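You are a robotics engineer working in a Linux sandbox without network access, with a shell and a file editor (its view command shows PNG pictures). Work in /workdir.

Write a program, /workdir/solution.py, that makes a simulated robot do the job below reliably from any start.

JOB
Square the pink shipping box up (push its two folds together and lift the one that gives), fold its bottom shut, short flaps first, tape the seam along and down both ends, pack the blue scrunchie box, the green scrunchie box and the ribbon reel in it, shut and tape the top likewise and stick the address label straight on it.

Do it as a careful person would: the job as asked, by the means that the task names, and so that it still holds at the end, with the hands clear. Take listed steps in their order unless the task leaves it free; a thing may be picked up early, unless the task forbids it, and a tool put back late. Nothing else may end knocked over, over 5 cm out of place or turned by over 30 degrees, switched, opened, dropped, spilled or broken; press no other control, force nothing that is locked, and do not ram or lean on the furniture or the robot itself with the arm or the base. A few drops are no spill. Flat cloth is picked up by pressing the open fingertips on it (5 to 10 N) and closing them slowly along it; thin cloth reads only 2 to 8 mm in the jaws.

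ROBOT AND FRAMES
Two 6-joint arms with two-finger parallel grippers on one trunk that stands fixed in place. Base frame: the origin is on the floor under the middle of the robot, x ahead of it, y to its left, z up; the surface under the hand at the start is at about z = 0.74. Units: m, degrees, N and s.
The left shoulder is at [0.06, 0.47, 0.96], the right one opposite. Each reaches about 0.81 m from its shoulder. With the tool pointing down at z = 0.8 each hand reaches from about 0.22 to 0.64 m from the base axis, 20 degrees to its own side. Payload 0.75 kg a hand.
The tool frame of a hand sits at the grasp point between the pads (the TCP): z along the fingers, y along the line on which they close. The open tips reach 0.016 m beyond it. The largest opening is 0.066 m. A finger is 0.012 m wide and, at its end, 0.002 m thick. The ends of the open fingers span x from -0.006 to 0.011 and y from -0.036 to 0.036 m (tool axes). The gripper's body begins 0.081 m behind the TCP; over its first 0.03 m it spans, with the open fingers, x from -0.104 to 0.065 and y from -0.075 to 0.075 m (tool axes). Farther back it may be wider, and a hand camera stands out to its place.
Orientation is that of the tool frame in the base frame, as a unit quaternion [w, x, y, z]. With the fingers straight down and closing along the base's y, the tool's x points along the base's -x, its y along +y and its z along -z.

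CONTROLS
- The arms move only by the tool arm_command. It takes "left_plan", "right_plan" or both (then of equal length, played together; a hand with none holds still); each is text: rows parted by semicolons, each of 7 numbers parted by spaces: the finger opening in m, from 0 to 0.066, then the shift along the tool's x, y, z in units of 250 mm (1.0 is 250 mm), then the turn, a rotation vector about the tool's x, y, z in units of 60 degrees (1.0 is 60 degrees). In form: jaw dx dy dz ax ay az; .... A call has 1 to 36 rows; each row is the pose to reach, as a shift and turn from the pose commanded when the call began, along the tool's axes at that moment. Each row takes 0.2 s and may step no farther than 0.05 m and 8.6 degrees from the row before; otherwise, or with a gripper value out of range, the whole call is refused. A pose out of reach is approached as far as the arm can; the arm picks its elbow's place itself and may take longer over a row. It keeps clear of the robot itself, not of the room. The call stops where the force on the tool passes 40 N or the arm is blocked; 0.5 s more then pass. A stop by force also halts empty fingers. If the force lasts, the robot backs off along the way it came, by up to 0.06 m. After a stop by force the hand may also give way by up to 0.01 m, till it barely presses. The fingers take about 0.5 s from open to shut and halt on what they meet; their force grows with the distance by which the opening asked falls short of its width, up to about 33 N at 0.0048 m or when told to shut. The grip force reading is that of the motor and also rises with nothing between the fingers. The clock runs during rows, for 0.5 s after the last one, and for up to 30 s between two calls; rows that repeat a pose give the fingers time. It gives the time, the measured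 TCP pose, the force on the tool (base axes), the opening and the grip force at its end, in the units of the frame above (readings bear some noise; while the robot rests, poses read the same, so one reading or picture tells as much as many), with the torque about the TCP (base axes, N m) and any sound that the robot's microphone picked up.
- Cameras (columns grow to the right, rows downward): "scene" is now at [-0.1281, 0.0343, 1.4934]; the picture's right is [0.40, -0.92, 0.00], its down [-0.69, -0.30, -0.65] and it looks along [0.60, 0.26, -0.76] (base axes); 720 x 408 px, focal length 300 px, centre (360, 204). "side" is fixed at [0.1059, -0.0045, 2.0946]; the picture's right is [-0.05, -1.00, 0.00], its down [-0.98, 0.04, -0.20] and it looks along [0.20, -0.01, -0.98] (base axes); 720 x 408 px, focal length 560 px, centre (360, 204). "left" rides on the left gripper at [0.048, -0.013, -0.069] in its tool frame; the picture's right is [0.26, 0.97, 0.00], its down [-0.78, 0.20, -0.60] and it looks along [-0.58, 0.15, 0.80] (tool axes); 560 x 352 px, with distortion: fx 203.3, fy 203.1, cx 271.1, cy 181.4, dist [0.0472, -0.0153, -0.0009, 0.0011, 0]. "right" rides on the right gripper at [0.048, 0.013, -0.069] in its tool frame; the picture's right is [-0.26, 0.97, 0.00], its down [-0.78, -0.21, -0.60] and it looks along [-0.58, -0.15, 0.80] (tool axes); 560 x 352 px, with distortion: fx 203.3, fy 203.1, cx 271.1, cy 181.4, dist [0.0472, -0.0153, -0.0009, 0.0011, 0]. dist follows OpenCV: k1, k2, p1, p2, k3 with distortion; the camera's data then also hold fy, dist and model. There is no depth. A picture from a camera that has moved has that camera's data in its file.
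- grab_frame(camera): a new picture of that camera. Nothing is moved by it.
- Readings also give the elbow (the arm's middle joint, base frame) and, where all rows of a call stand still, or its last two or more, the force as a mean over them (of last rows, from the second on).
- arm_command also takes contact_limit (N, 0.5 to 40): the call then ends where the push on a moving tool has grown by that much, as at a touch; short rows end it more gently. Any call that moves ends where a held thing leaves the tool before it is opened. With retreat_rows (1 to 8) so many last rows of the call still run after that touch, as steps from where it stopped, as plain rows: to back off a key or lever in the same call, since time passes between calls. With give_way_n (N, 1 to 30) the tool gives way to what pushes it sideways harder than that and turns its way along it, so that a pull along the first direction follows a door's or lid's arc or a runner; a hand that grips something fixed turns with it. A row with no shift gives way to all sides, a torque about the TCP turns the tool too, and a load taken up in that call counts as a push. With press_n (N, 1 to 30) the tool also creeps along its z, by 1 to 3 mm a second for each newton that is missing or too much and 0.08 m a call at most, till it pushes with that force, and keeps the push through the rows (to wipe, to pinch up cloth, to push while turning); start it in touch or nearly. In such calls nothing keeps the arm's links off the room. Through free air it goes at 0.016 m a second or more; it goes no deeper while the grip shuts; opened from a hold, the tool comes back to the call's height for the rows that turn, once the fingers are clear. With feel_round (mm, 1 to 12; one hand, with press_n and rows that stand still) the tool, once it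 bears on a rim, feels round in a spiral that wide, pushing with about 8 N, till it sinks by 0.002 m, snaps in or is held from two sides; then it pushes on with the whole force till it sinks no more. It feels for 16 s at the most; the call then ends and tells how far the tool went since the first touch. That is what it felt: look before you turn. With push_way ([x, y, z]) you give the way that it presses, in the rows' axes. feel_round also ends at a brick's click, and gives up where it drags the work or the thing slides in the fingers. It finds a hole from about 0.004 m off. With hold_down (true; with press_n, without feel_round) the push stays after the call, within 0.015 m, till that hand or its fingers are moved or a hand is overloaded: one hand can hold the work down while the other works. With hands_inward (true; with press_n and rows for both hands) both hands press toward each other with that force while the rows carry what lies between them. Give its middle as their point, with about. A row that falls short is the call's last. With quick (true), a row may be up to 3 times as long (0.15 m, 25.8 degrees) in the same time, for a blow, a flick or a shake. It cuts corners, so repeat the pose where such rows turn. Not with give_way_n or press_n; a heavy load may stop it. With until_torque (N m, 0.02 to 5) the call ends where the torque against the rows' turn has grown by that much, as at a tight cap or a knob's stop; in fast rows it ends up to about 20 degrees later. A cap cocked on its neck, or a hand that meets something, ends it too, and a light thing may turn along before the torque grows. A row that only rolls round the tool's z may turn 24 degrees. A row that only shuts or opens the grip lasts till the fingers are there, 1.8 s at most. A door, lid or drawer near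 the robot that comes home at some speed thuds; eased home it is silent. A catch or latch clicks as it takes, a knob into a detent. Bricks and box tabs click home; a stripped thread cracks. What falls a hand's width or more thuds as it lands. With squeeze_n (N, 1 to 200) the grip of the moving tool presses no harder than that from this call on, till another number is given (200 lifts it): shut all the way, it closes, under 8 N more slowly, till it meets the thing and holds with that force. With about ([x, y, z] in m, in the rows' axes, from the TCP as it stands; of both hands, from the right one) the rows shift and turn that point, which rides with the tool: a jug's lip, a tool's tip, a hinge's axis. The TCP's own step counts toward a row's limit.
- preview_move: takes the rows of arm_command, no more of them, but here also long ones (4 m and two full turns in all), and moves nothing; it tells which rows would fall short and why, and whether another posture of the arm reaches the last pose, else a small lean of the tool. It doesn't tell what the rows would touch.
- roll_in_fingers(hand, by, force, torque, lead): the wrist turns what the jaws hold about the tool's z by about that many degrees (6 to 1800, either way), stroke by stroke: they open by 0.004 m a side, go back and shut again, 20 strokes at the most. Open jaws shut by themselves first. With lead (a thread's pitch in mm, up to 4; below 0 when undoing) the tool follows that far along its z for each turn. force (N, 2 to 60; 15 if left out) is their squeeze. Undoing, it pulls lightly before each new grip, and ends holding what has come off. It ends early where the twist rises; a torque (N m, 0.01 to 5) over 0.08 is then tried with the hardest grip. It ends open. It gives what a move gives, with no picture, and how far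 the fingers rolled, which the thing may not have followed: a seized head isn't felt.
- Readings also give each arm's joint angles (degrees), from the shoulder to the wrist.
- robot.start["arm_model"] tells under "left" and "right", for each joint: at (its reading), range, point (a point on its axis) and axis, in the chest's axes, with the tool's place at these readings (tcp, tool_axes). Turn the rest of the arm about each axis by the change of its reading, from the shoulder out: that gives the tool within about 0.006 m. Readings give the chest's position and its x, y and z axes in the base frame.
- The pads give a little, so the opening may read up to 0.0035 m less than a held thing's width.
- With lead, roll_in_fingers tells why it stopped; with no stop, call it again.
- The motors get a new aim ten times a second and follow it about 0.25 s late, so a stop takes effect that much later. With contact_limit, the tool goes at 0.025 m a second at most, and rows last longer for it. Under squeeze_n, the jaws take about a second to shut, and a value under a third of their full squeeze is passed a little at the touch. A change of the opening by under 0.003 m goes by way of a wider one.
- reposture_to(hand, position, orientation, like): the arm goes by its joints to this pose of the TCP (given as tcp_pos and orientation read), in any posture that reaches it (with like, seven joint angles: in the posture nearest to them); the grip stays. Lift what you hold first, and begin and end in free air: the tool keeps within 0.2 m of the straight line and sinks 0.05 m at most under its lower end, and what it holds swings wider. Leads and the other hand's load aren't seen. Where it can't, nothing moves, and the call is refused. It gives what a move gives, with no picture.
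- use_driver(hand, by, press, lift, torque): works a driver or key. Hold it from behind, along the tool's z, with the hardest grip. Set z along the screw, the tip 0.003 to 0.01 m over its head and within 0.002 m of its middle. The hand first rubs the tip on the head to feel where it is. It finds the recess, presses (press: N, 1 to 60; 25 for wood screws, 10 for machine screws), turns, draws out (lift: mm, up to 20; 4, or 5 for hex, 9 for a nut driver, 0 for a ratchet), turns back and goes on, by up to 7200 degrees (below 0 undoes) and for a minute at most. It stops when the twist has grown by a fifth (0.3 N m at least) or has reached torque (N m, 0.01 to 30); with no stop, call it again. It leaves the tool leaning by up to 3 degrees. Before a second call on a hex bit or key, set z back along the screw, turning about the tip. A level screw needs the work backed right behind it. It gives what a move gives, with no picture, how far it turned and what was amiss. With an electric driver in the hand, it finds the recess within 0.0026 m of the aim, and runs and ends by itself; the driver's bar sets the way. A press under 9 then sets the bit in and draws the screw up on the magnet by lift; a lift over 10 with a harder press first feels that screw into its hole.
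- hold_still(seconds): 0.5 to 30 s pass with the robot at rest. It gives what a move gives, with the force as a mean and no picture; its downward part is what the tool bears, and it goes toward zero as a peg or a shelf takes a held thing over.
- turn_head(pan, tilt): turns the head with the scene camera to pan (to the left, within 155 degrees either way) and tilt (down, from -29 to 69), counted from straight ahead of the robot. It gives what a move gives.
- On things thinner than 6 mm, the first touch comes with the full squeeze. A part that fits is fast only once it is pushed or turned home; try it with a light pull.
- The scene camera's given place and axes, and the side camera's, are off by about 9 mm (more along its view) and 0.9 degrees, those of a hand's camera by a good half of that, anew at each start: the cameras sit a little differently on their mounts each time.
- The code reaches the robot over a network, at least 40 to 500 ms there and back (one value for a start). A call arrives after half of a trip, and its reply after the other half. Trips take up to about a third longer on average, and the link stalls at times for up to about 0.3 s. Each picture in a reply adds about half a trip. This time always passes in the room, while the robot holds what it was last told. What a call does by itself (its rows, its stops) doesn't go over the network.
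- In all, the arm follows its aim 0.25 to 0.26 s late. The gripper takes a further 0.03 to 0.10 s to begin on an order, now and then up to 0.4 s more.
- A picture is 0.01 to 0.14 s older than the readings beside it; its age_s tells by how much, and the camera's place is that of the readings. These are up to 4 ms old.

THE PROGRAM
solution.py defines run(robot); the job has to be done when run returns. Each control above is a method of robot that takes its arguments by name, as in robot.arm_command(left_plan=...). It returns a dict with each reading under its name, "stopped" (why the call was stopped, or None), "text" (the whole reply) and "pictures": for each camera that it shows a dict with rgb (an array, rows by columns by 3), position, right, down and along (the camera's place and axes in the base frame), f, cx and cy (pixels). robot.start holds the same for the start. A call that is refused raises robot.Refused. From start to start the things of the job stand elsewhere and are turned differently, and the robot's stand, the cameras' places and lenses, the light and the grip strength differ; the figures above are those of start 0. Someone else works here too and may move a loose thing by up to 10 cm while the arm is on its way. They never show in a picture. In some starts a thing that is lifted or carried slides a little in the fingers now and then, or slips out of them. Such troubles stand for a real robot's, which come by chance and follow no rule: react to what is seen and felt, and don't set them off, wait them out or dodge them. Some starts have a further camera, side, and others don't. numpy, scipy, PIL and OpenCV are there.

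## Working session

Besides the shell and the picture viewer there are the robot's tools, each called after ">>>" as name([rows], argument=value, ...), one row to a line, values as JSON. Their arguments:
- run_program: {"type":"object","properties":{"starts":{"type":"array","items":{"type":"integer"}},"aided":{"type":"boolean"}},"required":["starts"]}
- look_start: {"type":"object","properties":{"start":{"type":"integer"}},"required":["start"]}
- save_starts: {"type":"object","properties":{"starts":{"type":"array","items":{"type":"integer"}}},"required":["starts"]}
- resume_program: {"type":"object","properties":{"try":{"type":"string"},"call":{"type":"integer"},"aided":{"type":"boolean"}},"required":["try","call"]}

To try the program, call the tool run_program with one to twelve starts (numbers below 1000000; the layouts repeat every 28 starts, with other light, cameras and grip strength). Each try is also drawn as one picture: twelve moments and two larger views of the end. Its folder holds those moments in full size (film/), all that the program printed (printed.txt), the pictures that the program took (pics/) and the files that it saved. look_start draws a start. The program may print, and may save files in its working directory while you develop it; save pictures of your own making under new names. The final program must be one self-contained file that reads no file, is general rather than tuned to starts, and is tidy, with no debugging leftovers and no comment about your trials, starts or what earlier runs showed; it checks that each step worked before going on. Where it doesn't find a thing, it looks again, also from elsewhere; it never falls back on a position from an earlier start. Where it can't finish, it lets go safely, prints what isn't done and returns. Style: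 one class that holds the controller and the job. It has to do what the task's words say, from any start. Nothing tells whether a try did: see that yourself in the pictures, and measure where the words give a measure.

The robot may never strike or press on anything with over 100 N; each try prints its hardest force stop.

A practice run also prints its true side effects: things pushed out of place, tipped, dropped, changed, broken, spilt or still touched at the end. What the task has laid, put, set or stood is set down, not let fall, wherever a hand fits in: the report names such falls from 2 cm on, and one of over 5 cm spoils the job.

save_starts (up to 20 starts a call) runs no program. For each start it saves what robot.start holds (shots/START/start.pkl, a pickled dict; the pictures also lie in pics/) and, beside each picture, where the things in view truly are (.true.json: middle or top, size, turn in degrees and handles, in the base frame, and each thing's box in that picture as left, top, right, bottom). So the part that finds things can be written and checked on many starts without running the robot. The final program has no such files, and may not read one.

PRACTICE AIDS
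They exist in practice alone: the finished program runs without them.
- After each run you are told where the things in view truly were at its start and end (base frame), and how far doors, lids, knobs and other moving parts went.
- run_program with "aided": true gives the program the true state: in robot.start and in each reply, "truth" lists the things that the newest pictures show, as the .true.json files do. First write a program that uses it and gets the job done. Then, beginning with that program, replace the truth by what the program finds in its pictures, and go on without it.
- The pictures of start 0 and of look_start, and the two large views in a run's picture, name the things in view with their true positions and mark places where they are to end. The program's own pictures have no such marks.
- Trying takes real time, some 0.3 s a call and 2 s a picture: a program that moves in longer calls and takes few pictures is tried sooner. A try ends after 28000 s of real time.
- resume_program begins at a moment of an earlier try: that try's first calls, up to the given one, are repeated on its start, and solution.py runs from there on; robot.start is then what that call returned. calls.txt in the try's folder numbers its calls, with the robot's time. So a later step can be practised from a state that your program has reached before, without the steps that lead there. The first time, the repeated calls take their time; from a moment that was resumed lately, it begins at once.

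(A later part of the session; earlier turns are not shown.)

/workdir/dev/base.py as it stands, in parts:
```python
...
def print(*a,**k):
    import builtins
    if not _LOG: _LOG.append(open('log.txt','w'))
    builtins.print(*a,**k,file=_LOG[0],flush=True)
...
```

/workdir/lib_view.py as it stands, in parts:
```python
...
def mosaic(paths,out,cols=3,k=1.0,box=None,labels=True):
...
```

View /workdir/tmp/a.png

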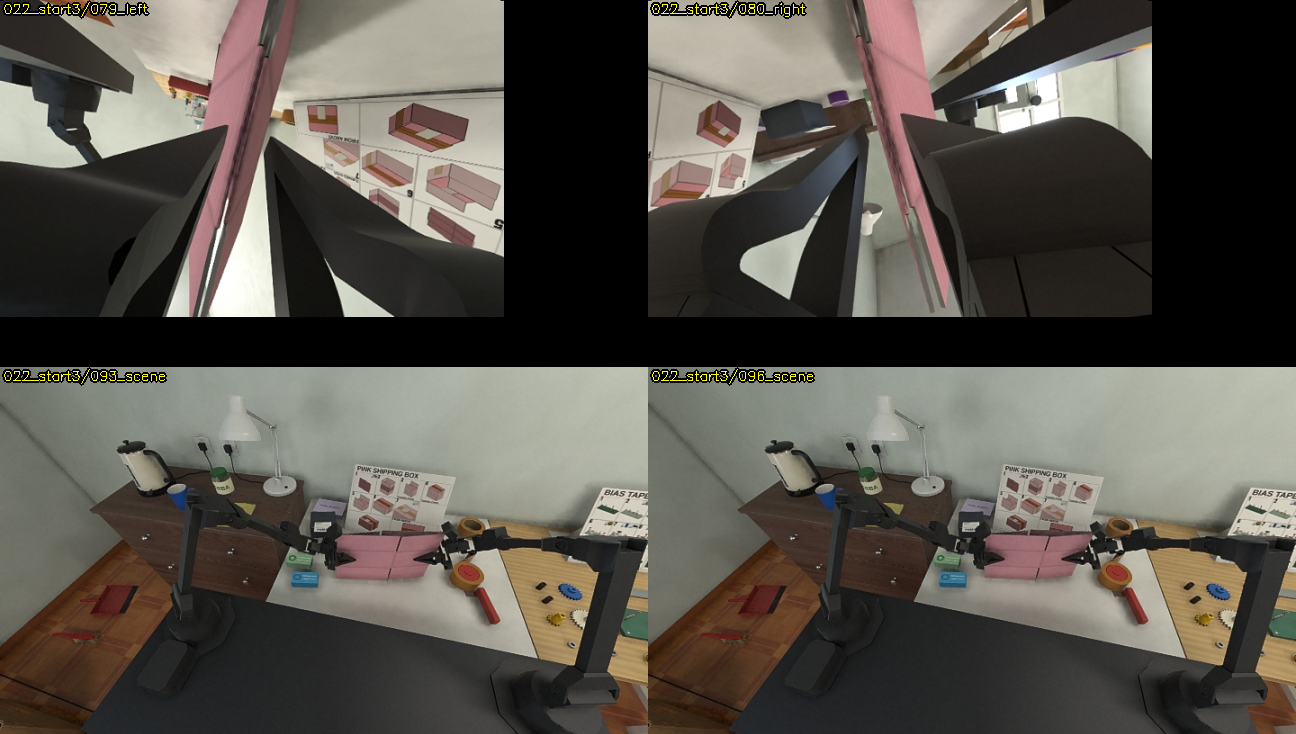

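```bash
cd /workdir && ls && ls dev && cat dev/p0_head.py
```

```text
dev
last.sh
lib_view.py
mk.sh
pics
runs
shots
show.sh
solution.py
start0
tmp
base.py
calfit.py
calfit2.py
calfit3.py
dbg.py
e1.py
e2.py
e3.py
e4.py
e5.py
e6.py
e7.py
e8.py
e9.py
geo.py
handview.py
layouts.py
p0_head.py
p2_ctl.py
t1.py
"""Squares, tapes, packs and labels the pink shipping box."""
import re

import cv2
import numpy as np
from scipy.ndimage import map_coordinates
from scipy.optimize import least_squares
from scipy.spatial.transform import Rotation

HANDS = ("left", "right")
TABLE = 0.74
UP = np.array([0.0, 0.0, 1.0])
OPEN = 0.066

# Arms: six joints (waist, shoulder, elbow, forearm roll, wrist pitch, wrist roll), in degrees.
SHOULDER = {"left": np.array([0.06, 0.47, 0.96]), "right": np.array([0.06, -0.47, 0.96])}
MIRROR = {"left": -1, "right": 1}
JOINT_LOW = np.array([-175.0, -104, 2, -175, -105, -175])
JOINT_HIGH = np.array([175.0, 70, 178, 175, 126, 175])
FLANGE = np.array([[0.0, 0, 1], [0, 1, 0], [-1, 0, 0]])
SAG = np.array([0, 0.2, 0.08, 0.55, 0.5, 0])  # degrees per N m
DRAG = np.array([0.2, 0.62, 0.55, 0.28, 0.34, 0.27])  # degrees by which a moving joint trails
DRAG_PER_LOAD = np.array([0, 0.08, 0, 0, 0, 0])


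def vec(*parts):
    return np.array(parts, float)


def unit(v):
    v = np.asarray(v, float)
    return v / np.linalg.norm(v, axis=-1, keepdims=True)


def sin(deg):
    return np.sin(np.radians(deg))


def cos(deg):
    return np.cos(np.radians(deg))


def wrap(deg, period=360):
    return (deg + period / 2) % period - period / 2


def heading(deg):
    return vec(cos(deg), sin(deg), 0)


def bearing(v):
    return float(np.degrees(np.arctan2(v[1], v[0])))


def rx(deg):
    return np.array([[1, 0, 0], [0, cos(deg), -sin(deg)], [0, sin(deg), cos(deg)]])


def ry(deg):
    return np.array([[cos(deg), 0, sin(deg)], [0, 1, 0], [-sin(deg), 0, cos(deg)]])


def rz(deg):
    return np.array([[cos(deg), -sin(deg), 0], [sin(deg), cos(deg), 0], [0, 0, 1]])


def turned(rotvec):
    """Rotation matrix of a rotation vector in degrees."""
    return cv2.Rodrigues(np.radians(np.asarray(rotvec, float)))[0]


def turn_of(matrix):
    """Rotation vector, in degrees, of a rotation matrix."""
    return Rotation.from_matrix(matrix).as_rotvec(degrees=True)


def tool(z, x=None, y=None):
    """Tool axes with the fingers along z and the x or the y axis as near as may be to the one given."""
    z = unit(z)
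    if x is None:
        x = np.cross(y, z)
    x = unit(x - z * (z @ x))
    return np.column_stack([x, np.cross(z, x), z])


def blend(a, b, t):
    """The pose a fraction t of the way from pose a to pose b."""
    return a[0] + t * (b[0] - a[0]), a[1] @ turned(t * turn_of(a[1].T @ b[1]))


def links(hand, q):
    """Tool position and axes, elbow, wrist and joint axes of an arm."""
    side = MIRROR[hand]
    waist = rz(side * q[0])
    elbow = SHOULDER[hand] + waist @ ry(q[1]) @ vec(0.06, 0, 0.3)
    forearm = waist @ ry(q[1] + q[2] - 90)
    wrist = elbow + 0.3 * forearm[:, 0]
    pitched = forearm @ rx(side * q[3]) @ ry(q[4])
    axes = [side * UP, waist[:, 1], waist[:, 1], side * forearm[:, 0], pitched[:, 1], side * pitched[:, 0]]
    return wrist + 0.2 * pitched[:, 0], pitched @ rx(side * q[5]) @ FLANGE, elbow, wrist, np.array(axes)


def forward(hand, q):
    return links(hand, q)[:2]


def inverse(hand, p, R, like=None):
    """Joint angles for a tool pose (the solution nearest to like), or None beyond the arm's reach."""
    side, upper, fore = MIRROR[hand], np.hypot(0.06, 0.3), 0.3
    w = p - 0.2 * R[:, 2] - SHOULDER[hand]
    d = np.linalg.norm(w)
    if not 0.05 < d < upper + fore - 2e-4:
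        return None
    rise = np.degrees(np.arcsin(w[2] / d))
    q2 = 78.69 - rise - np.degrees(np.arccos((upper**2 + d * d - fore**2) / (2 * upper * d)))
    pitch = np.degrees(np.arccos((fore**2 + d * d - upper**2) / (2 * fore * d))) - rise
    m = (rz(bearing(w)) @ ry(pitch)).T @ R @ FLANGE.T
    q4, q6 = side * bearing((-m[2, 0], m[1, 0])), side * bearing((m[0, 2], m[0, 1]))
    q = vec(side * bearing(w), q2, pitch - q2 + 90, q4, np.degrees(np.arccos(np.clip(m[0, 0], -1, 1))), q6)
    if like is None:
        return q
    flipped = vec(*q[:3], wrap(q4 + 180), -q[4], wrap(q6 + 180))
    return min(q, flipped, key=lambda option: np.abs(option - like).sum())


def joint_loads(hand, q, carried=None):
    """Torque of gravity on each joint; carried is a held thing's mass and its middle in the tool frame."""
    p, R, elbow, wrist, axes = links(hand, q)
    shoulder = SHOULDER[hand]
    masses = [(0.79, shoulder + 0.65 * (elbow - shoulder), 1), (0.73, elbow + 0.63 * (wrist - elbow), 2),
              (0.8, wrist + R @ vec(-0.005, 0, 0.08), 5)]
    if carried:
        masses.append((carried[0], p + R @ carried[1], 5))
    pivots = np.array([shoulder, shoulder, elbow, wrist, wrist, wrist])
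    loads = np.zeros(6)
    for mass, middle, last in masses:
        arm = middle - pivots
        loads[:last + 1] += (9.81 * mass * (arm[:, 0] * axes[:, 1] - arm[:, 1] * axes[:, 0]))[:last + 1]
    return loads


class Failed(Exception):
    """A step did not work and cannot be mended."""
```

```bash
cd /workdir && cat dev/p2_ctl.py dev/dbg.py dev/geo.py dev/e9.py && cat mk.sh show.sh last.sh
```

```text
class Packer:
    def __init__(self, robot):
        self.robot = robot
        self.last = robot.start
        self.offset = {h: np.zeros(6) for h in HANDS}  # true joint angles less the readings
        self.trim = {h: np.zeros((2, 6)) for h in HANDS}  # learnt lag of each joint, going down and up
        self.way = {h: np.zeros(6) for h in HANDS}  # which way each joint last went, -1 to 1
        self.carried = {h: None for h in HANDS}
        self.jaw = {h: OPEN for h in HANDS}
        self.joints = {h: self.read_joints(h) for h in HANDS}  # true angles aimed at
        self.sent = {h: self.read_pose(h) for h in HANDS}  # the pose that the robot was told
        self.setup()

    # ------------------------------------------------------------------ arm control

    def read_joints(self, hand):
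        return np.delete(np.array(self.last[hand + "_joint angles"], float), 2)

    def read_pose(self, hand):
        w, x, y, z = self.last[hand + "_orientation"]
        return vec(*self.last[hand + "_tcp_pos"]), Rotation.from_quat([x, y, z, w]).as_matrix()

    def here(self, hand):
        """Where the tool truly is."""
        q = self.read_joints(hand)
        p, R = forward(hand, q + self.offset[hand])
        return p + self.read_pose(hand)[0] - forward(hand, q)[0], R

    def aim(self, hand):
        return forward(hand, self.joints[hand])

    def short(self, hand):
        """How far the tool lies off its aim: what it touches pushes it this way."""
        return self.here(hand)[0] - self.aim(hand)[0]

    def width(self, hand):
        return self.last[hand + "_gripper_width"]

    def command_for(self, hand, q, way):
        """The pose to ask for so that the soft joints come to the true angles q."""
        loads = joint_loads(hand, q, self.carried[hand])
        down, up = self.trim[hand]
        lag = SAG * loads - way * (DRAG + DRAG_PER_LOAD * np.abs(loads)) + (up + down + way * (up - down)) / 2
        asked = q - self.offset[hand] - lag
        asked[2] = max(asked[2], 14.0)
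        return forward(hand, asked)

    def reach(self, hand, p, R, like=None):
        q = inverse(hand, p, R, like)
        if q is None or np.any(q - self.offset[hand] < JOINT_LOW) or np.any(q - self.offset[hand] > JOINT_HIGH):
            raise Failed(f"the {hand} hand cannot reach {np.round(p, 3)}")
        return q

    def play(self, tracks, **options):
        """Runs tracks (hand: list of true joint angles and opening) together. False if the robot stopped."""
        count = max(len(track) for track in tracks.values())
        state = {h: (self.sent[h], self.joints[h], self.way[h], self.jaw[h]) for h in tracks}
        rows = []
        for k in range(count):
            goal, parts = {}, 1
            for hand, track in tracks.items():
                q, jaw = track[min(k, len(track) - 1)]
                pose, before, way, _ = state[hand]
                way = np.clip(way + 6 * (q - before) / DRAG, -1, 1)
                goal[hand] = (self.command_for(hand, q, way), q, way, jaw)
                parts = max(parts, np.linalg.norm(goal[hand][0][0] - pose[0]) / 0.048,
                            np.linalg.norm(turn_of(pose[1].T @ goal[hand][0][1])) / 8.4)
            parts = int(np.ceil(parts))
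            for i in range(1, parts + 1):
                rows.append({h: (blend(state[h][0], goal[h][0], i / parts), *goal[h][1:]) for h in tracks})
            state = goal
        calls = int(np.ceil(len(rows) / 36))
        for k in range(calls):
            if not self.send(rows[k * len(rows) // calls:(k + 1) * len(rows) // calls], options):
                return False
        return True

    def send(self, rows, options):
        plans, begun = {}, dict(self.sent)
        for hand in rows[0]:
            p0, R0 = self.sent[hand]
            numbers = [(jaw, *(R0.T @ (p - p0) / 0.25), *(turn_of(R0.T @ R) / 60))
                       for (p, R), _, _, jaw in (row[hand] for row in rows)]
            plans[hand + "_plan"] = "; ".join(" ".join(f"{x:.5f}" for x in row) for row in numbers)
        self.last = self.robot.arm_command(**plans, **options)
        for hand in rows[0]:
            self.sent[hand], self.joints[hand], self.way[hand], self.jaw[hand] = rows[-1][hand]
        self.trace(rows[0])
        if not self.last["stopped"]:
            return True
        for hand in rows[0]:
            self.joints[hand] = self.read_joints(hand) + self.offset[hand]
            self.way[hand] = np.zeros(6)
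            self.sent[hand] = self.command_for(hand, self.joints[hand], self.way[hand])
        return False

    def lines(self, ways, speed, turn):
        """Tracks for straight lines through (position, axes, opening); None or left out means unchanged."""
        now = {h: (*self.aim(h), self.jaw[h]) for h in ways}
        q = {h: self.joints[h] for h in ways}
        tracks = {h: [] for h in ways}
        for k in range(max(len(way) for way in ways.values())):
            goal, steps = {}, 1
            for hand, way in ways.items():
                given = (*(way[k] if k < len(way) else ()), None, None, None)
                goal[hand] = tuple(old if new is None else new for old, new in zip(now[hand], given))
                steps = max(steps, np.linalg.norm(goal[hand][0] - now[hand][0]) / (0.2 * speed),
                            np.linalg.norm(turn_of(now[hand][1].T @ goal[hand][1])) / (0.2 * turn))
            steps = int(np.ceil(steps - 1e-6))
            for hand in ways:
                for i in range(1, steps + 1):
                    q[hand] = self.reach(hand, *blend(now[hand], goal[hand], i / steps), q[hand])
                    tracks[hand].append((q[hand], goal[hand][2]))
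            now = goal
        return tracks

    def go(self, left=None, right=None, speed=0.15, turn=36, **options):
        ways = {h: w if isinstance(w, list) else [w] for h, w in zip(HANDS, (left, right)) if w}
        return self.play(self.lines(ways, speed, turn), **options)

    def move(self, hand, p=None, R=None, jaw=None, **options):
        return self.go(**{hand: (p, R, jaw)}, **options)

    def shift(self, hand, by, **options):
        return self.move(hand, self.aim(hand)[0] + by, **options)

    def grip(self, hand, jaw, **options):
        return self.play({hand: [(self.joints[hand], jaw)] * 2}, **options)

    def learn(self, *hands):
        """After a move through free air: takes what each joint still lags into its trim."""
        for hand in hands:
            error = np.clip(self.read_joints(hand) + self.offset[hand] - self.joints[hand], -0.6, 0.6)
            self.trim[hand][0] += 0.6 * error * (self.way[hand] < -0.9)
            self.trim[hand][1] += 0.6 * error * (self.way[hand] > 0.9)

    def jump(self, hand, p, R):
        """Goes to a pose by the joints, which also makes the commanded pose known."""
        q = self.reach(hand, p, R)
        way = np.sign(q - self.joints[hand])
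        pose = self.command_for(hand, q, way)
        x, y, z, w = Rotation.from_matrix(pose[1]).as_quat()
        self.last = self.robot.reposture_to(hand=hand, position=pose[0].tolist(),
                                            orientation=[float(v) for v in (w, x, y, z)],
                                            like=np.insert(q - self.offset[hand], 2, 0).tolist())
        self.sent[hand], self.joints[hand], self.way[hand] = pose, q, way
        self.trace([hand])


import pickle, time, os, builtins
_LOG=[]
def log(*a):
    if not _LOG: _LOG.append(open('log.txt','w'))
    builtins.print(*a,file=_LOG[0],flush=True)
def f3(v): return '['+' '.join('%.3f'%x for x in v)+']'
def f1(v): return '['+' '.join('%.1f'%x for x in v)+']'
def f0(v): return '['+' '.join('%.0f'%x for x in v)+']'
DOWN=np.diag([-1.,1,-1])
class Counted:
    def __init__(s,r,n=0): s._r=r; s.n=n; s.start=r.start; s.Refused=r.Refused; s.truth=r.start.get('truth')
    def __getattr__(s,k):
        f=getattr(s._r,k)
        def g(**kw):
            s.n+=1; o=f(**kw)
            if 'truth' in o: s.truth=o['truth']
            return o
        return g
class Dev(Packer):
    def setup(s):
        if hasattr(Packer,'setup'): Packer.setup(s)
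    verbose=True
    def trace(s,hs):
        r=s.last
        for h in hs if s.verbose or r['stopped'] else ():
            p,R=s.aim(h); p2,R2=s.here(h)
            log('#%d t%.0f'%(s.robot.n,r['t']),h[0],f3(p),'e',f1((p2-p)*1e3),f1(turn_of(R2@R.T)),'F',f0(r[h+'_wrist_force']),'w%.1f'%(1e3*r[h+'_gripper_width']),'q',f0(s.read_joints(h)))
        extra=[l for l in r['text'].split('\n') if not l.startswith(('t:','left_','right_','chest','head','left joints','right joints','truth','stops so far'))]
        if extra: log('   >>',' | '.join(extra)[:420])
    def snap(s,*cams):
        for c in cams: r=s.robot.grab_frame(camera=c)
        return r['pictures'][c]
    def T(s,name):
        l=[t for t in s.robot.truth or [] if t['name']==name]; return l[0] if l else None
    def info(s,tag='',cam=None):
        if cam: s.snap(cam)
        o=[]
        for t in s.robot.truth or []:
            n=t['name']
            if n=='pink shipping box': o.append('BOX %s yaw %s tilt %s'%(f3(t['centre']),t['yaw'],t['tilt']))
            elif n.startswith('pink') and 'now' in t: o.append('%s=%g'%(n.split()[3][0].upper()+n.split()[4][0],t['now']+0.0)) if abs(t['now'])>0.15 and n[-9:] not in('back wall','ight wall') else None
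            elif 'tape' in n: o.append('%s %s yaw %s tilt %s'%(n,t.get('centre'),t.get('yaw'),t.get('tilt')))
        log('   ',tag,' '.join(sorted(o,key=lambda x:(len(x)<12,x[1],x))))
    def save(s,name):
        log('== checkpoint',name,'call',s.robot.n)
        pickle.dump((s.robot.n,{k:v for k,v in s.__dict__.items() if k not in('robot','last')}),open('ck_%s.pkl'%name,'wb'))
def begin(robot,ck=None):
    s=Dev(Counted(robot))
    if ck:
        n,d=pickle.load(open('/workdir/runs/%s/ck_%s.pkl'%ck,'rb')); s.robot.n=n; s.__dict__.update(d)
    return s
import itertools
def hand_points(hand,jaw=0.0):
    def block(x,y,z,n=(3,3,2)): return [p for p in itertools.product(np.linspace(*x,n[0]),np.linspace(*y,n[1]),np.linspace(*z,n[2]))]
    P=[]
    for sd in(-1,1):
        for z,x0,x1,t in((0.016,-0.002,0.009,0.002),(0.0,-0.007,0.013,0.008),(-0.02,-0.016,0.019,0.017),(-0.045,-0.033,0.027,0.026),(-0.07,-0.025,0.025,0.026)):
            P+=[(x,sd*(jaw/2+y),z) for x in(x0,x1) for y in(0,t)]
    P+=block((-0.025,0.022),(-0.075,0.075),(-0.104,-0.081),(2,7,2))
    P+=block((-0.04,0.02),(-0.025,0.025),(-0.22,-0.104),(2,2,5))
    P+=block((-0.112,-0.05),(-0.022,0.022),(-0.14,-0.095),(3,2,2))
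    c=0.013*MIRROR[hand]
    P+=block((0.035,0.065),(c-0.012,c+0.012),(-0.09,-0.069),(2,2,2))
    return np.array(P)
def platform_gap(P):
    dx=P[:,0]-0.19; dz=P[:,2]-0.838
    return float(np.min(np.where((dx>0)&(dz>0),np.hypot(dx,dz),np.maximum(dx,dz))))
def check(hand,p,R,jaw=0.0,like=None):
    P=p+hand_points(hand,jaw)@R.T
    q=inverse(hand,p,R,like)
    return 'q %s platform %.0f table %.0f'%(None if q is None else np.round(q).astype(int).tolist(),1e3*platform_gap(P),1e3*(P[:,2].min()-TABLE))
def flip(q): return vec(*q[:3],wrap(q[3]+180),-q[4],wrap(q[5]+180))
def path(hand,poses,flipped=False,jaw=0.02,q=None,step=0.02):
    """joint path through poses; returns summary"""
    if q is None:
        q=inverse(hand,*poses[0])
        if q is None: return 'unreachable 0'
        if flipped: q=flip(q)
    Q=[q]; gap=9; tab=9; H=hand_points(hand,jaw); rate=0; reach=0
    for k,(a,b) in enumerate(zip(poses,poses[1:])):
        n=int(np.ceil(max(np.linalg.norm(a[0]-b[0])/step,np.linalg.norm(turn_of(a[1].T@b[1]))/4,1)))
        for i in range(n+1):
            p,R=blend(a,b,i/n); q2=inverse(hand,p,R,q)
            if q2 is None: return 'unreachable leg %d'%k
            q2=q+wrap(q2-q); rate=max(rate,np.abs(q2-q).max()); q=q2; Q.append(q)
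            P=p+H@R.T; gap=min(gap,platform_gap(P)); tab=min(tab,P[:,2].min()-TABLE)
    Q=np.array(Q)
    return 'lo %s hi %s |q5|min %.0f step %.0f platform %.0f table %.0f'%(Q.min(0).round().astype(int).tolist(),Q.max(0).round().astype(int).tolist(),np.abs(Q[:,4]).min(),rate,gap*1e3,tab*1e3)
def run(robot):
    s=begin(robot,('021_start3','b')); s.verbose=False
    s.snap('side')
    b=s.T('pink shipping box'); e=heading(b['yaw']); n=np.cross(UP,e); c=vec(*b['centre'])
    def wall():
        for nm in('left wall','right wall','back wall'):
            w=s.T('pink shipping box '+nm)
            if w: return w['now'] if nm!='back wall' else 180-w['now']
    A=c-0.105*e+0.002*n; C=A+0.21*e+0.15*(cos(26.8)*e+sin(26.8)*n)
    m=(A+C)/2; d=unit(C-A)
    diag=lambda th: np.sqrt(0.21**2+0.15**2+2*0.21*0.15*cos(th))
    RL=tool(d*cos(25)-UP*sin(25),x=-UP); RR=tool(-d*cos(25)-UP*sin(25),x=-UP)
    def P(th,out=0.0):
        k=diag(th)/2+0.002+out+0.016*cos(25)-0.010/np.tan(np.radians(th/2))
        return (m-k*d+0.007*UP,RL,0.02),(m+k*d+0.007*UP,RR,0.02)
    s.shift('right',0.08*UP)
    a,b=P(27,0.05)
    s.jump('left',a[0]+0.15*UP-0.03*d,RL); s.jump('right',b[0]+0.15*UP+0.03*d,RR)
    s.go(left=a,right=b); s.learn('left','right'); s.snap('left','right','side')
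    def seq(ps,speed=0.06): return s.go(left=[p[0] for p in ps],right=[p[1] for p in ps],speed=speed)
    def rep(tag): s.info('%s short %s %s'%(tag,f0(s.short('left')*1e3),f0(s.short('right')*1e3)))
    seq([P(27)]); rep('touch')
    for th in(90,110,130,145):
        m[0]-=0.004
        seq([P(t) for t in np.linspace(wall(),th,4)]); rep('to %d'%th)
        if th==145: s.snap('scene','side')
        seq([P(t) for t in np.linspace(th,th-58,4)]+[P(th-58,0.012)]); rep('   free')
    s.snap('scene','side')
    s.save('a')
#!/bin/bash
cd /workdir/dev; cat "$@" > ../solution.py; python3 -c "import ast;ast.parse(open('/workdir/solution.py').read())"
#!/bin/bash
# show.sh [pattern] [cols] [scale]: log of the newest run and a mosaic of its pictures in tmp/a.png
cd /workdir; R=$(./last.sh); date +%T; cut -c1-330 $R/log.txt | tail -${N:-60}
python3 -c "
from lib_view import *
import re
f=[x for x in sorted(glob.glob('$R/pics/*.png')) if re.search('${1:-.}',x.split('/')[-1]) and '/000_' not in x][-${M:-6}:]
if f: mosaic(f,'tmp/a.png',${2:-3},${3:-0.9})
"
#!/bin/bash
ls -d /workdir/runs/* | sort -V | tail -${1:-1}
```

View /workdir/start0/pics/000_side.png

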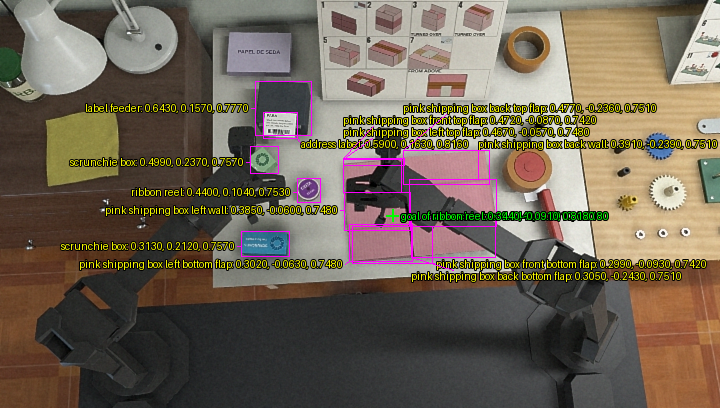

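```bash
cd /workdir && cat dev/e5.py dev/e7.py; ls runs | tail -8; ls runs/022_start3 runs/022_start3/pics; python3 -c "
import json
for t in json.load(open('shots/3/pics/000_side.true.json')): print(t)
" | cut -c1-420
```

```text
def run(robot):
    s=begin(robot,('008_start3','a')); s.verbose=False
    e=heading(-85); n=np.cross(UP,e)
    lean=lambda d,a: tool(d*sin(a)-UP*cos(a),x=-d)
    tip=vec(-0.002,0,0.016)
    L=s.aim('left')[0]+s.aim('left')[1]@tip+0.002*e; R=s.aim('right')[0]+s.aim('right')[1]@tip-0.002*e
    L[2]=TABLE+0.002; R[2]=TABLE+0.002   # touch level, as read
    def P(th,push,zl=0.002,dz=0.0,al=28,ar=0,lift=0):
        RL,RR=lean(e,al),lean(-e,ar)
        back=-0.3*max(push,0)*n
        C=R+0.15*(cos(th)-1)*e+(0.15*(sin(th)-sin(2))+0.002+dz+lift)*UP-lift**2/0.72*e
        return (L+zl*UP+push*e+back-RL@tip,RL,0),(C-push*e+back-RR@tip,RR,0)
    def seq(ps,speed=0.05):
        return s.go(left=[p[0] for p in ps],right=[p[1] for p in ps],speed=speed)
    T=lambda h:s.here(h)[0]+s.here(h)[1]@tip
    def rep(tag):
        s.info('%s d=%.1f F %s %s short %s %s'%(tag,np.linalg.norm(T('left')-T('right'))*1e3,f0(s.last['left_wrist_force']),f0(s.last['right_wrist_force']),f0(s.short('left')*1e3),f0(s.short('right')*1e3)))
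    def wall():
        w=s.T('pink shipping box left wall') or s.T('pink shipping box right wall'); return w['now']
    s.snap('side')
    seq([P(2,-0.007,0.009,0.004),P(2,-0.004,0.002),P(2,0.003,0.002),P(2,0.019,0.007,0.005)]); rep('push')
    for lift in(0.01,0.02,0.03,0.04,0.05,0.06):
        seq([P(2,0.019,0.007,0.005,lift=lift)]); rep('lift %.2f'%lift)
    if wall()<15: return
    s.save('a')
    for t in(35,50,65,70):
        seq([P(t,0.005,0.005,0.0)],0.1); rep('arc %d'%t)
    s.save('b')
    s.robot.hold_still(seconds=5); rep('held')
    for k in range(4):
        s.shift('right',0.006*(e*cos(10*k)+UP*sin(10*k)),speed=0.03); rep('out')
    s.shift('right',0.03*UP+0.02*e); rep('up')
    s.shift('right',0.03*UP+0.02*e); rep('up')
    s.robot.hold_still(seconds=5); rep('later')
    s.snap('scene','side')
N0=33
def run(robot):
    s=begin(robot,('015_start3','b')); s.robot.n=N0
    for h in HANDS:
        s.joints[h]=s.read_joints(h)+s.offset[h]
    s.sent['right']=s.command_for('right',s.joints['right'],s.way['right'])
    e=heading(-86); n=np.cross(UP,e)
    s.shift('left',0.12*UP-0.01*e,speed=0.1)
    s.jump('left',vec(0.33,0.25,1.0),tool(-UP,x=vec(-1,0,0)))
    z=unit((n*cos(60)-e*sin(60))*cos(28)-UP*sin(28)); R=tool(z,y=UP)
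    g=vec(0.325,-0.125,0.813)-0.018*n+0.0*e+0.003*UP
    s.move('right',vec(0.36,-0.28,0.98),jaw=0.055)
    s.jump('right',g-0.05*z+0.1*UP,R)
    s.move('right',g-0.05*z-0.008*UP); s.snap('right'); s.move('right',g,speed=0.06); s.snap('right'); 
    s.grip('right',0); s.snap('side'); s.info('gripped')
    s.shift('right',0.10*UP); s.info('lifted'); s.snap('scene','side')
    s.save('a')
    Rd=tool(-UP*cos(60)-e*sin(60),y=n)
    p=vec(0.46,-0.10,TABLE+0.246-0.02+0.03)
    s.go(right=[(s.aim('right')[0]+0.06*UP,),(p,Rd)],turn=25); s.snap('side'); s.info('hanging')
    s.shift('right',-0.032*UP,speed=0.04); s.info('down')
    s.grip('right',0.03); s.info('open'); s.shift('right',-0.06*Rd[:,2]); s.snap('right','scene','side'); s.info('free')
    s.save('b')
015_start3
016_start3
017_start3
018_start3
019_start3
020_start3
021_start3
022_start3
runs/022_start3:
calls.txt
ck_a.pkl
film
film.png
log.txt
pics
printed.txt
solution.py

runs/022_start3/pics:
071_side.json
071_side.png
072_side.json
072_side.png
079_left.json
079_left.png
080_right.json
080_right.png
081_side.json
081_side.png
093_scene.json
093_scene.png
094_side.json
094_side.png
096_scene.json
096_scene.png
097_side.json
097_side.png
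time_s
things
```

```bash
cd /workdir && for r in runs/00[1-6]*; do echo $r $(ls $r/pics | grep png | tr '\n' ' '); done; python3 -c "
import json
d=json.load(open('shots/3/pics/000_side.true.json'))
for t in d['things']:
    if 'tape' in t['name'] or 'label' in t['name'] or t['name']=='pink shipping box' or 'left bottom' in t['name']: print(t)
" | cut -c1-600
```

```text
runs/003_start0 000_left.png 000_right.png 000_scene.png 000_side.png 002_right.png 006_right.png 008_right.png 011_right.png 013_right.png 016_left.png 018_left.png 020_scene.png
runs/004_start0 000_left.png 000_right.png 000_scene.png 000_side.png 003_scene.png 004_left.png 005_right.png 010_left.png 011_right.png 012_side.png 014_side.png 016_side.png 019_side.png 020_scene.png 022_side.png 024_side.png 025_scene.png 027_side.png 029_side.png 030_scene.png 032_side.png 033_scene.png 035_side.png
runs/004_start9 000_left.png 000_right.png 000_scene.png 000_side.png 002_right.png 004_right.png 007_right.png 009_right.png 010_scene.png 011_side.png 015_scene.png 016_left.png 017_side.png 020_left.png
runs/005_start0 000_left.png 000_right.png 000_scene.png 000_side.png 002_right.png 005_right.png 008_right.png 013_right.png 018_right.png 030_scene.png 031_left.png 032_right.png 035_left.png 036_right.png 037_side.png 040_side.png 042_side.png 044_side.png 046_side.png 047_scene.png 049_side.png 051_side.png 052_scene.png 054_side.png 056_side.png 057_scene.png 059_side.png 060_scene.png 062_side.png
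runs/006_start0 000_left.png 000_right.png 000_scene.png 000_side.png 008_left.png 010_right.png 012_left.png 013_right.png 014_side.png 016_side.png 018_side.png 021_side.png 022_left.png 023_right.png
{'name': 'pink shipping box', 'centre': [0.402, 0.024, 0.742], 'size': [0.21, 0.096, 0.004], 'yaw': -85.0, 'tilt': 0, 'foot_top_z': [0.74, 0.743]}
{'name': 'address label', 'centre': [0.596, 0.204, 0.816], 'size': [0.076, 0.06, 0.0], 'yaw': -77.0, 'tilt': 0, 'foot_top_z': [0.815, 0.816], 'box': [238, 203, 279, 242]}
{'name': 'pink shipping box left bottom flap', 'centre': [0.317, 0.047, 0.748], 'handles': [[0.289, 0.021, 0.749]], 'moves': 'turns', 'axis': [0.08, -1.0, 0.03], 'pivot': [0.355, 0.05, 0.748], 'now': 0.0, 'shut_open': [90.0, 0.0], 'box': [353, 247, 419, 312]}
{'name': 'label feeder', 'centre': [0.647, 0.216, 0.777], 'size': [0.12, 0.118, 0.075], 'yaw': -77.0, 'tilt': 0, 'foot_top_z': [0.74, 0.815], 'box': [206, 178, 278, 249]}
```

```bash
cd /workdir && python3 -c "
from lib_view import *
mosaic(['runs/005_start0/pics/%s.png'%n for n in ('002_right','005_right','008_right','013_right','018_right')]+['runs/004_start9/pics/%s.png'%n for n in ('004_right','007_right','009_right','016_left')],'tmp/a.png',3,1.0)
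"; ls runs/004_start9/film; cat runs/004_start9/printed.txt | tail -20 | cut -c1-250
```

```text
00_0s.png
01_6s.png
02_6s.png
03_10s.png
04_10s.png
05_16s.png
06_16s.png
07_16s.png
08_16s.png
09_23s.png
10_23s.png
11_24s.png
left_grip_force: 0.1
left_joint angles: [60.9, 19.5, 0.0, 65.3, -0.1, 95.8, 60.8]
left_elbow: [0.1359, 0.333, 1.2229]
right_tcp_pos: [0.3565, -0.5299, 0.9071]
right_orientation: [-0.015, -0.166, 0.986, 0.014]
right_wrist_force: [1.6, 0.0, -10.6]
right_mean force: [0.83, 0.28, -10.45]
right_torque: [-0.16, 0.03, -0.02]
right_gripper_width: 0.0216
right_grip_force: 32.3
right_joint angles: [-11.9, -1.3, 0.0, 122.3, 0.9, 61.1, -31.5]
right_elbow: [0.1119, -0.4811, 1.2611]
chest position: [0.0001, -0.0001, 0.9599]
chest axes: [[1.0, 0.0, -0.0001], [0.0, 1.0, 0.0001], [0.0001, -0.0001, 1.0]]
head pan, tilt: [-8.9, 53.8]
t=16.0  l cmd [0.430 0.120 0.970] err [-0.6 -0.8 3.8] [-0.3 -0.3 -0.9] F [2.3 -2.6 4.0] w 0.0659 q 34 20 85 29 61 112  
t=16.0  r cmd [0.340 -0.220 0.950] err [-1.9 -5.1 0.7] [0.2 0.1 -0.3] F [-6.7 -5.4 -6.1] w 0.0216 q 41 6 104 0 70 -18  
     BOX [0.36, -0.153, 0.742] yaw -82.0 tilt 0; {'name': 'red tape gun', 'centre': [0.361, -0.174, 0.912], 'size': [0.307, 0.125, 0.058], 'yaw': 52.0, 'tilt': 39, 'foot_top_z': [0.792, 1.032], 'handles': [[0.33, -0.242, 0.971]]}; bawa=178; babofl=0;
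t=23.3  l cmd [0.450 0.060 1.000] err [-1.7 1.4 3.5] [-0.4 0.2 0.4] F [-11.4 6.9 -2.3] w 0.0659 q 34 24 78 44 57 -73  
real 35.740967988967896
```

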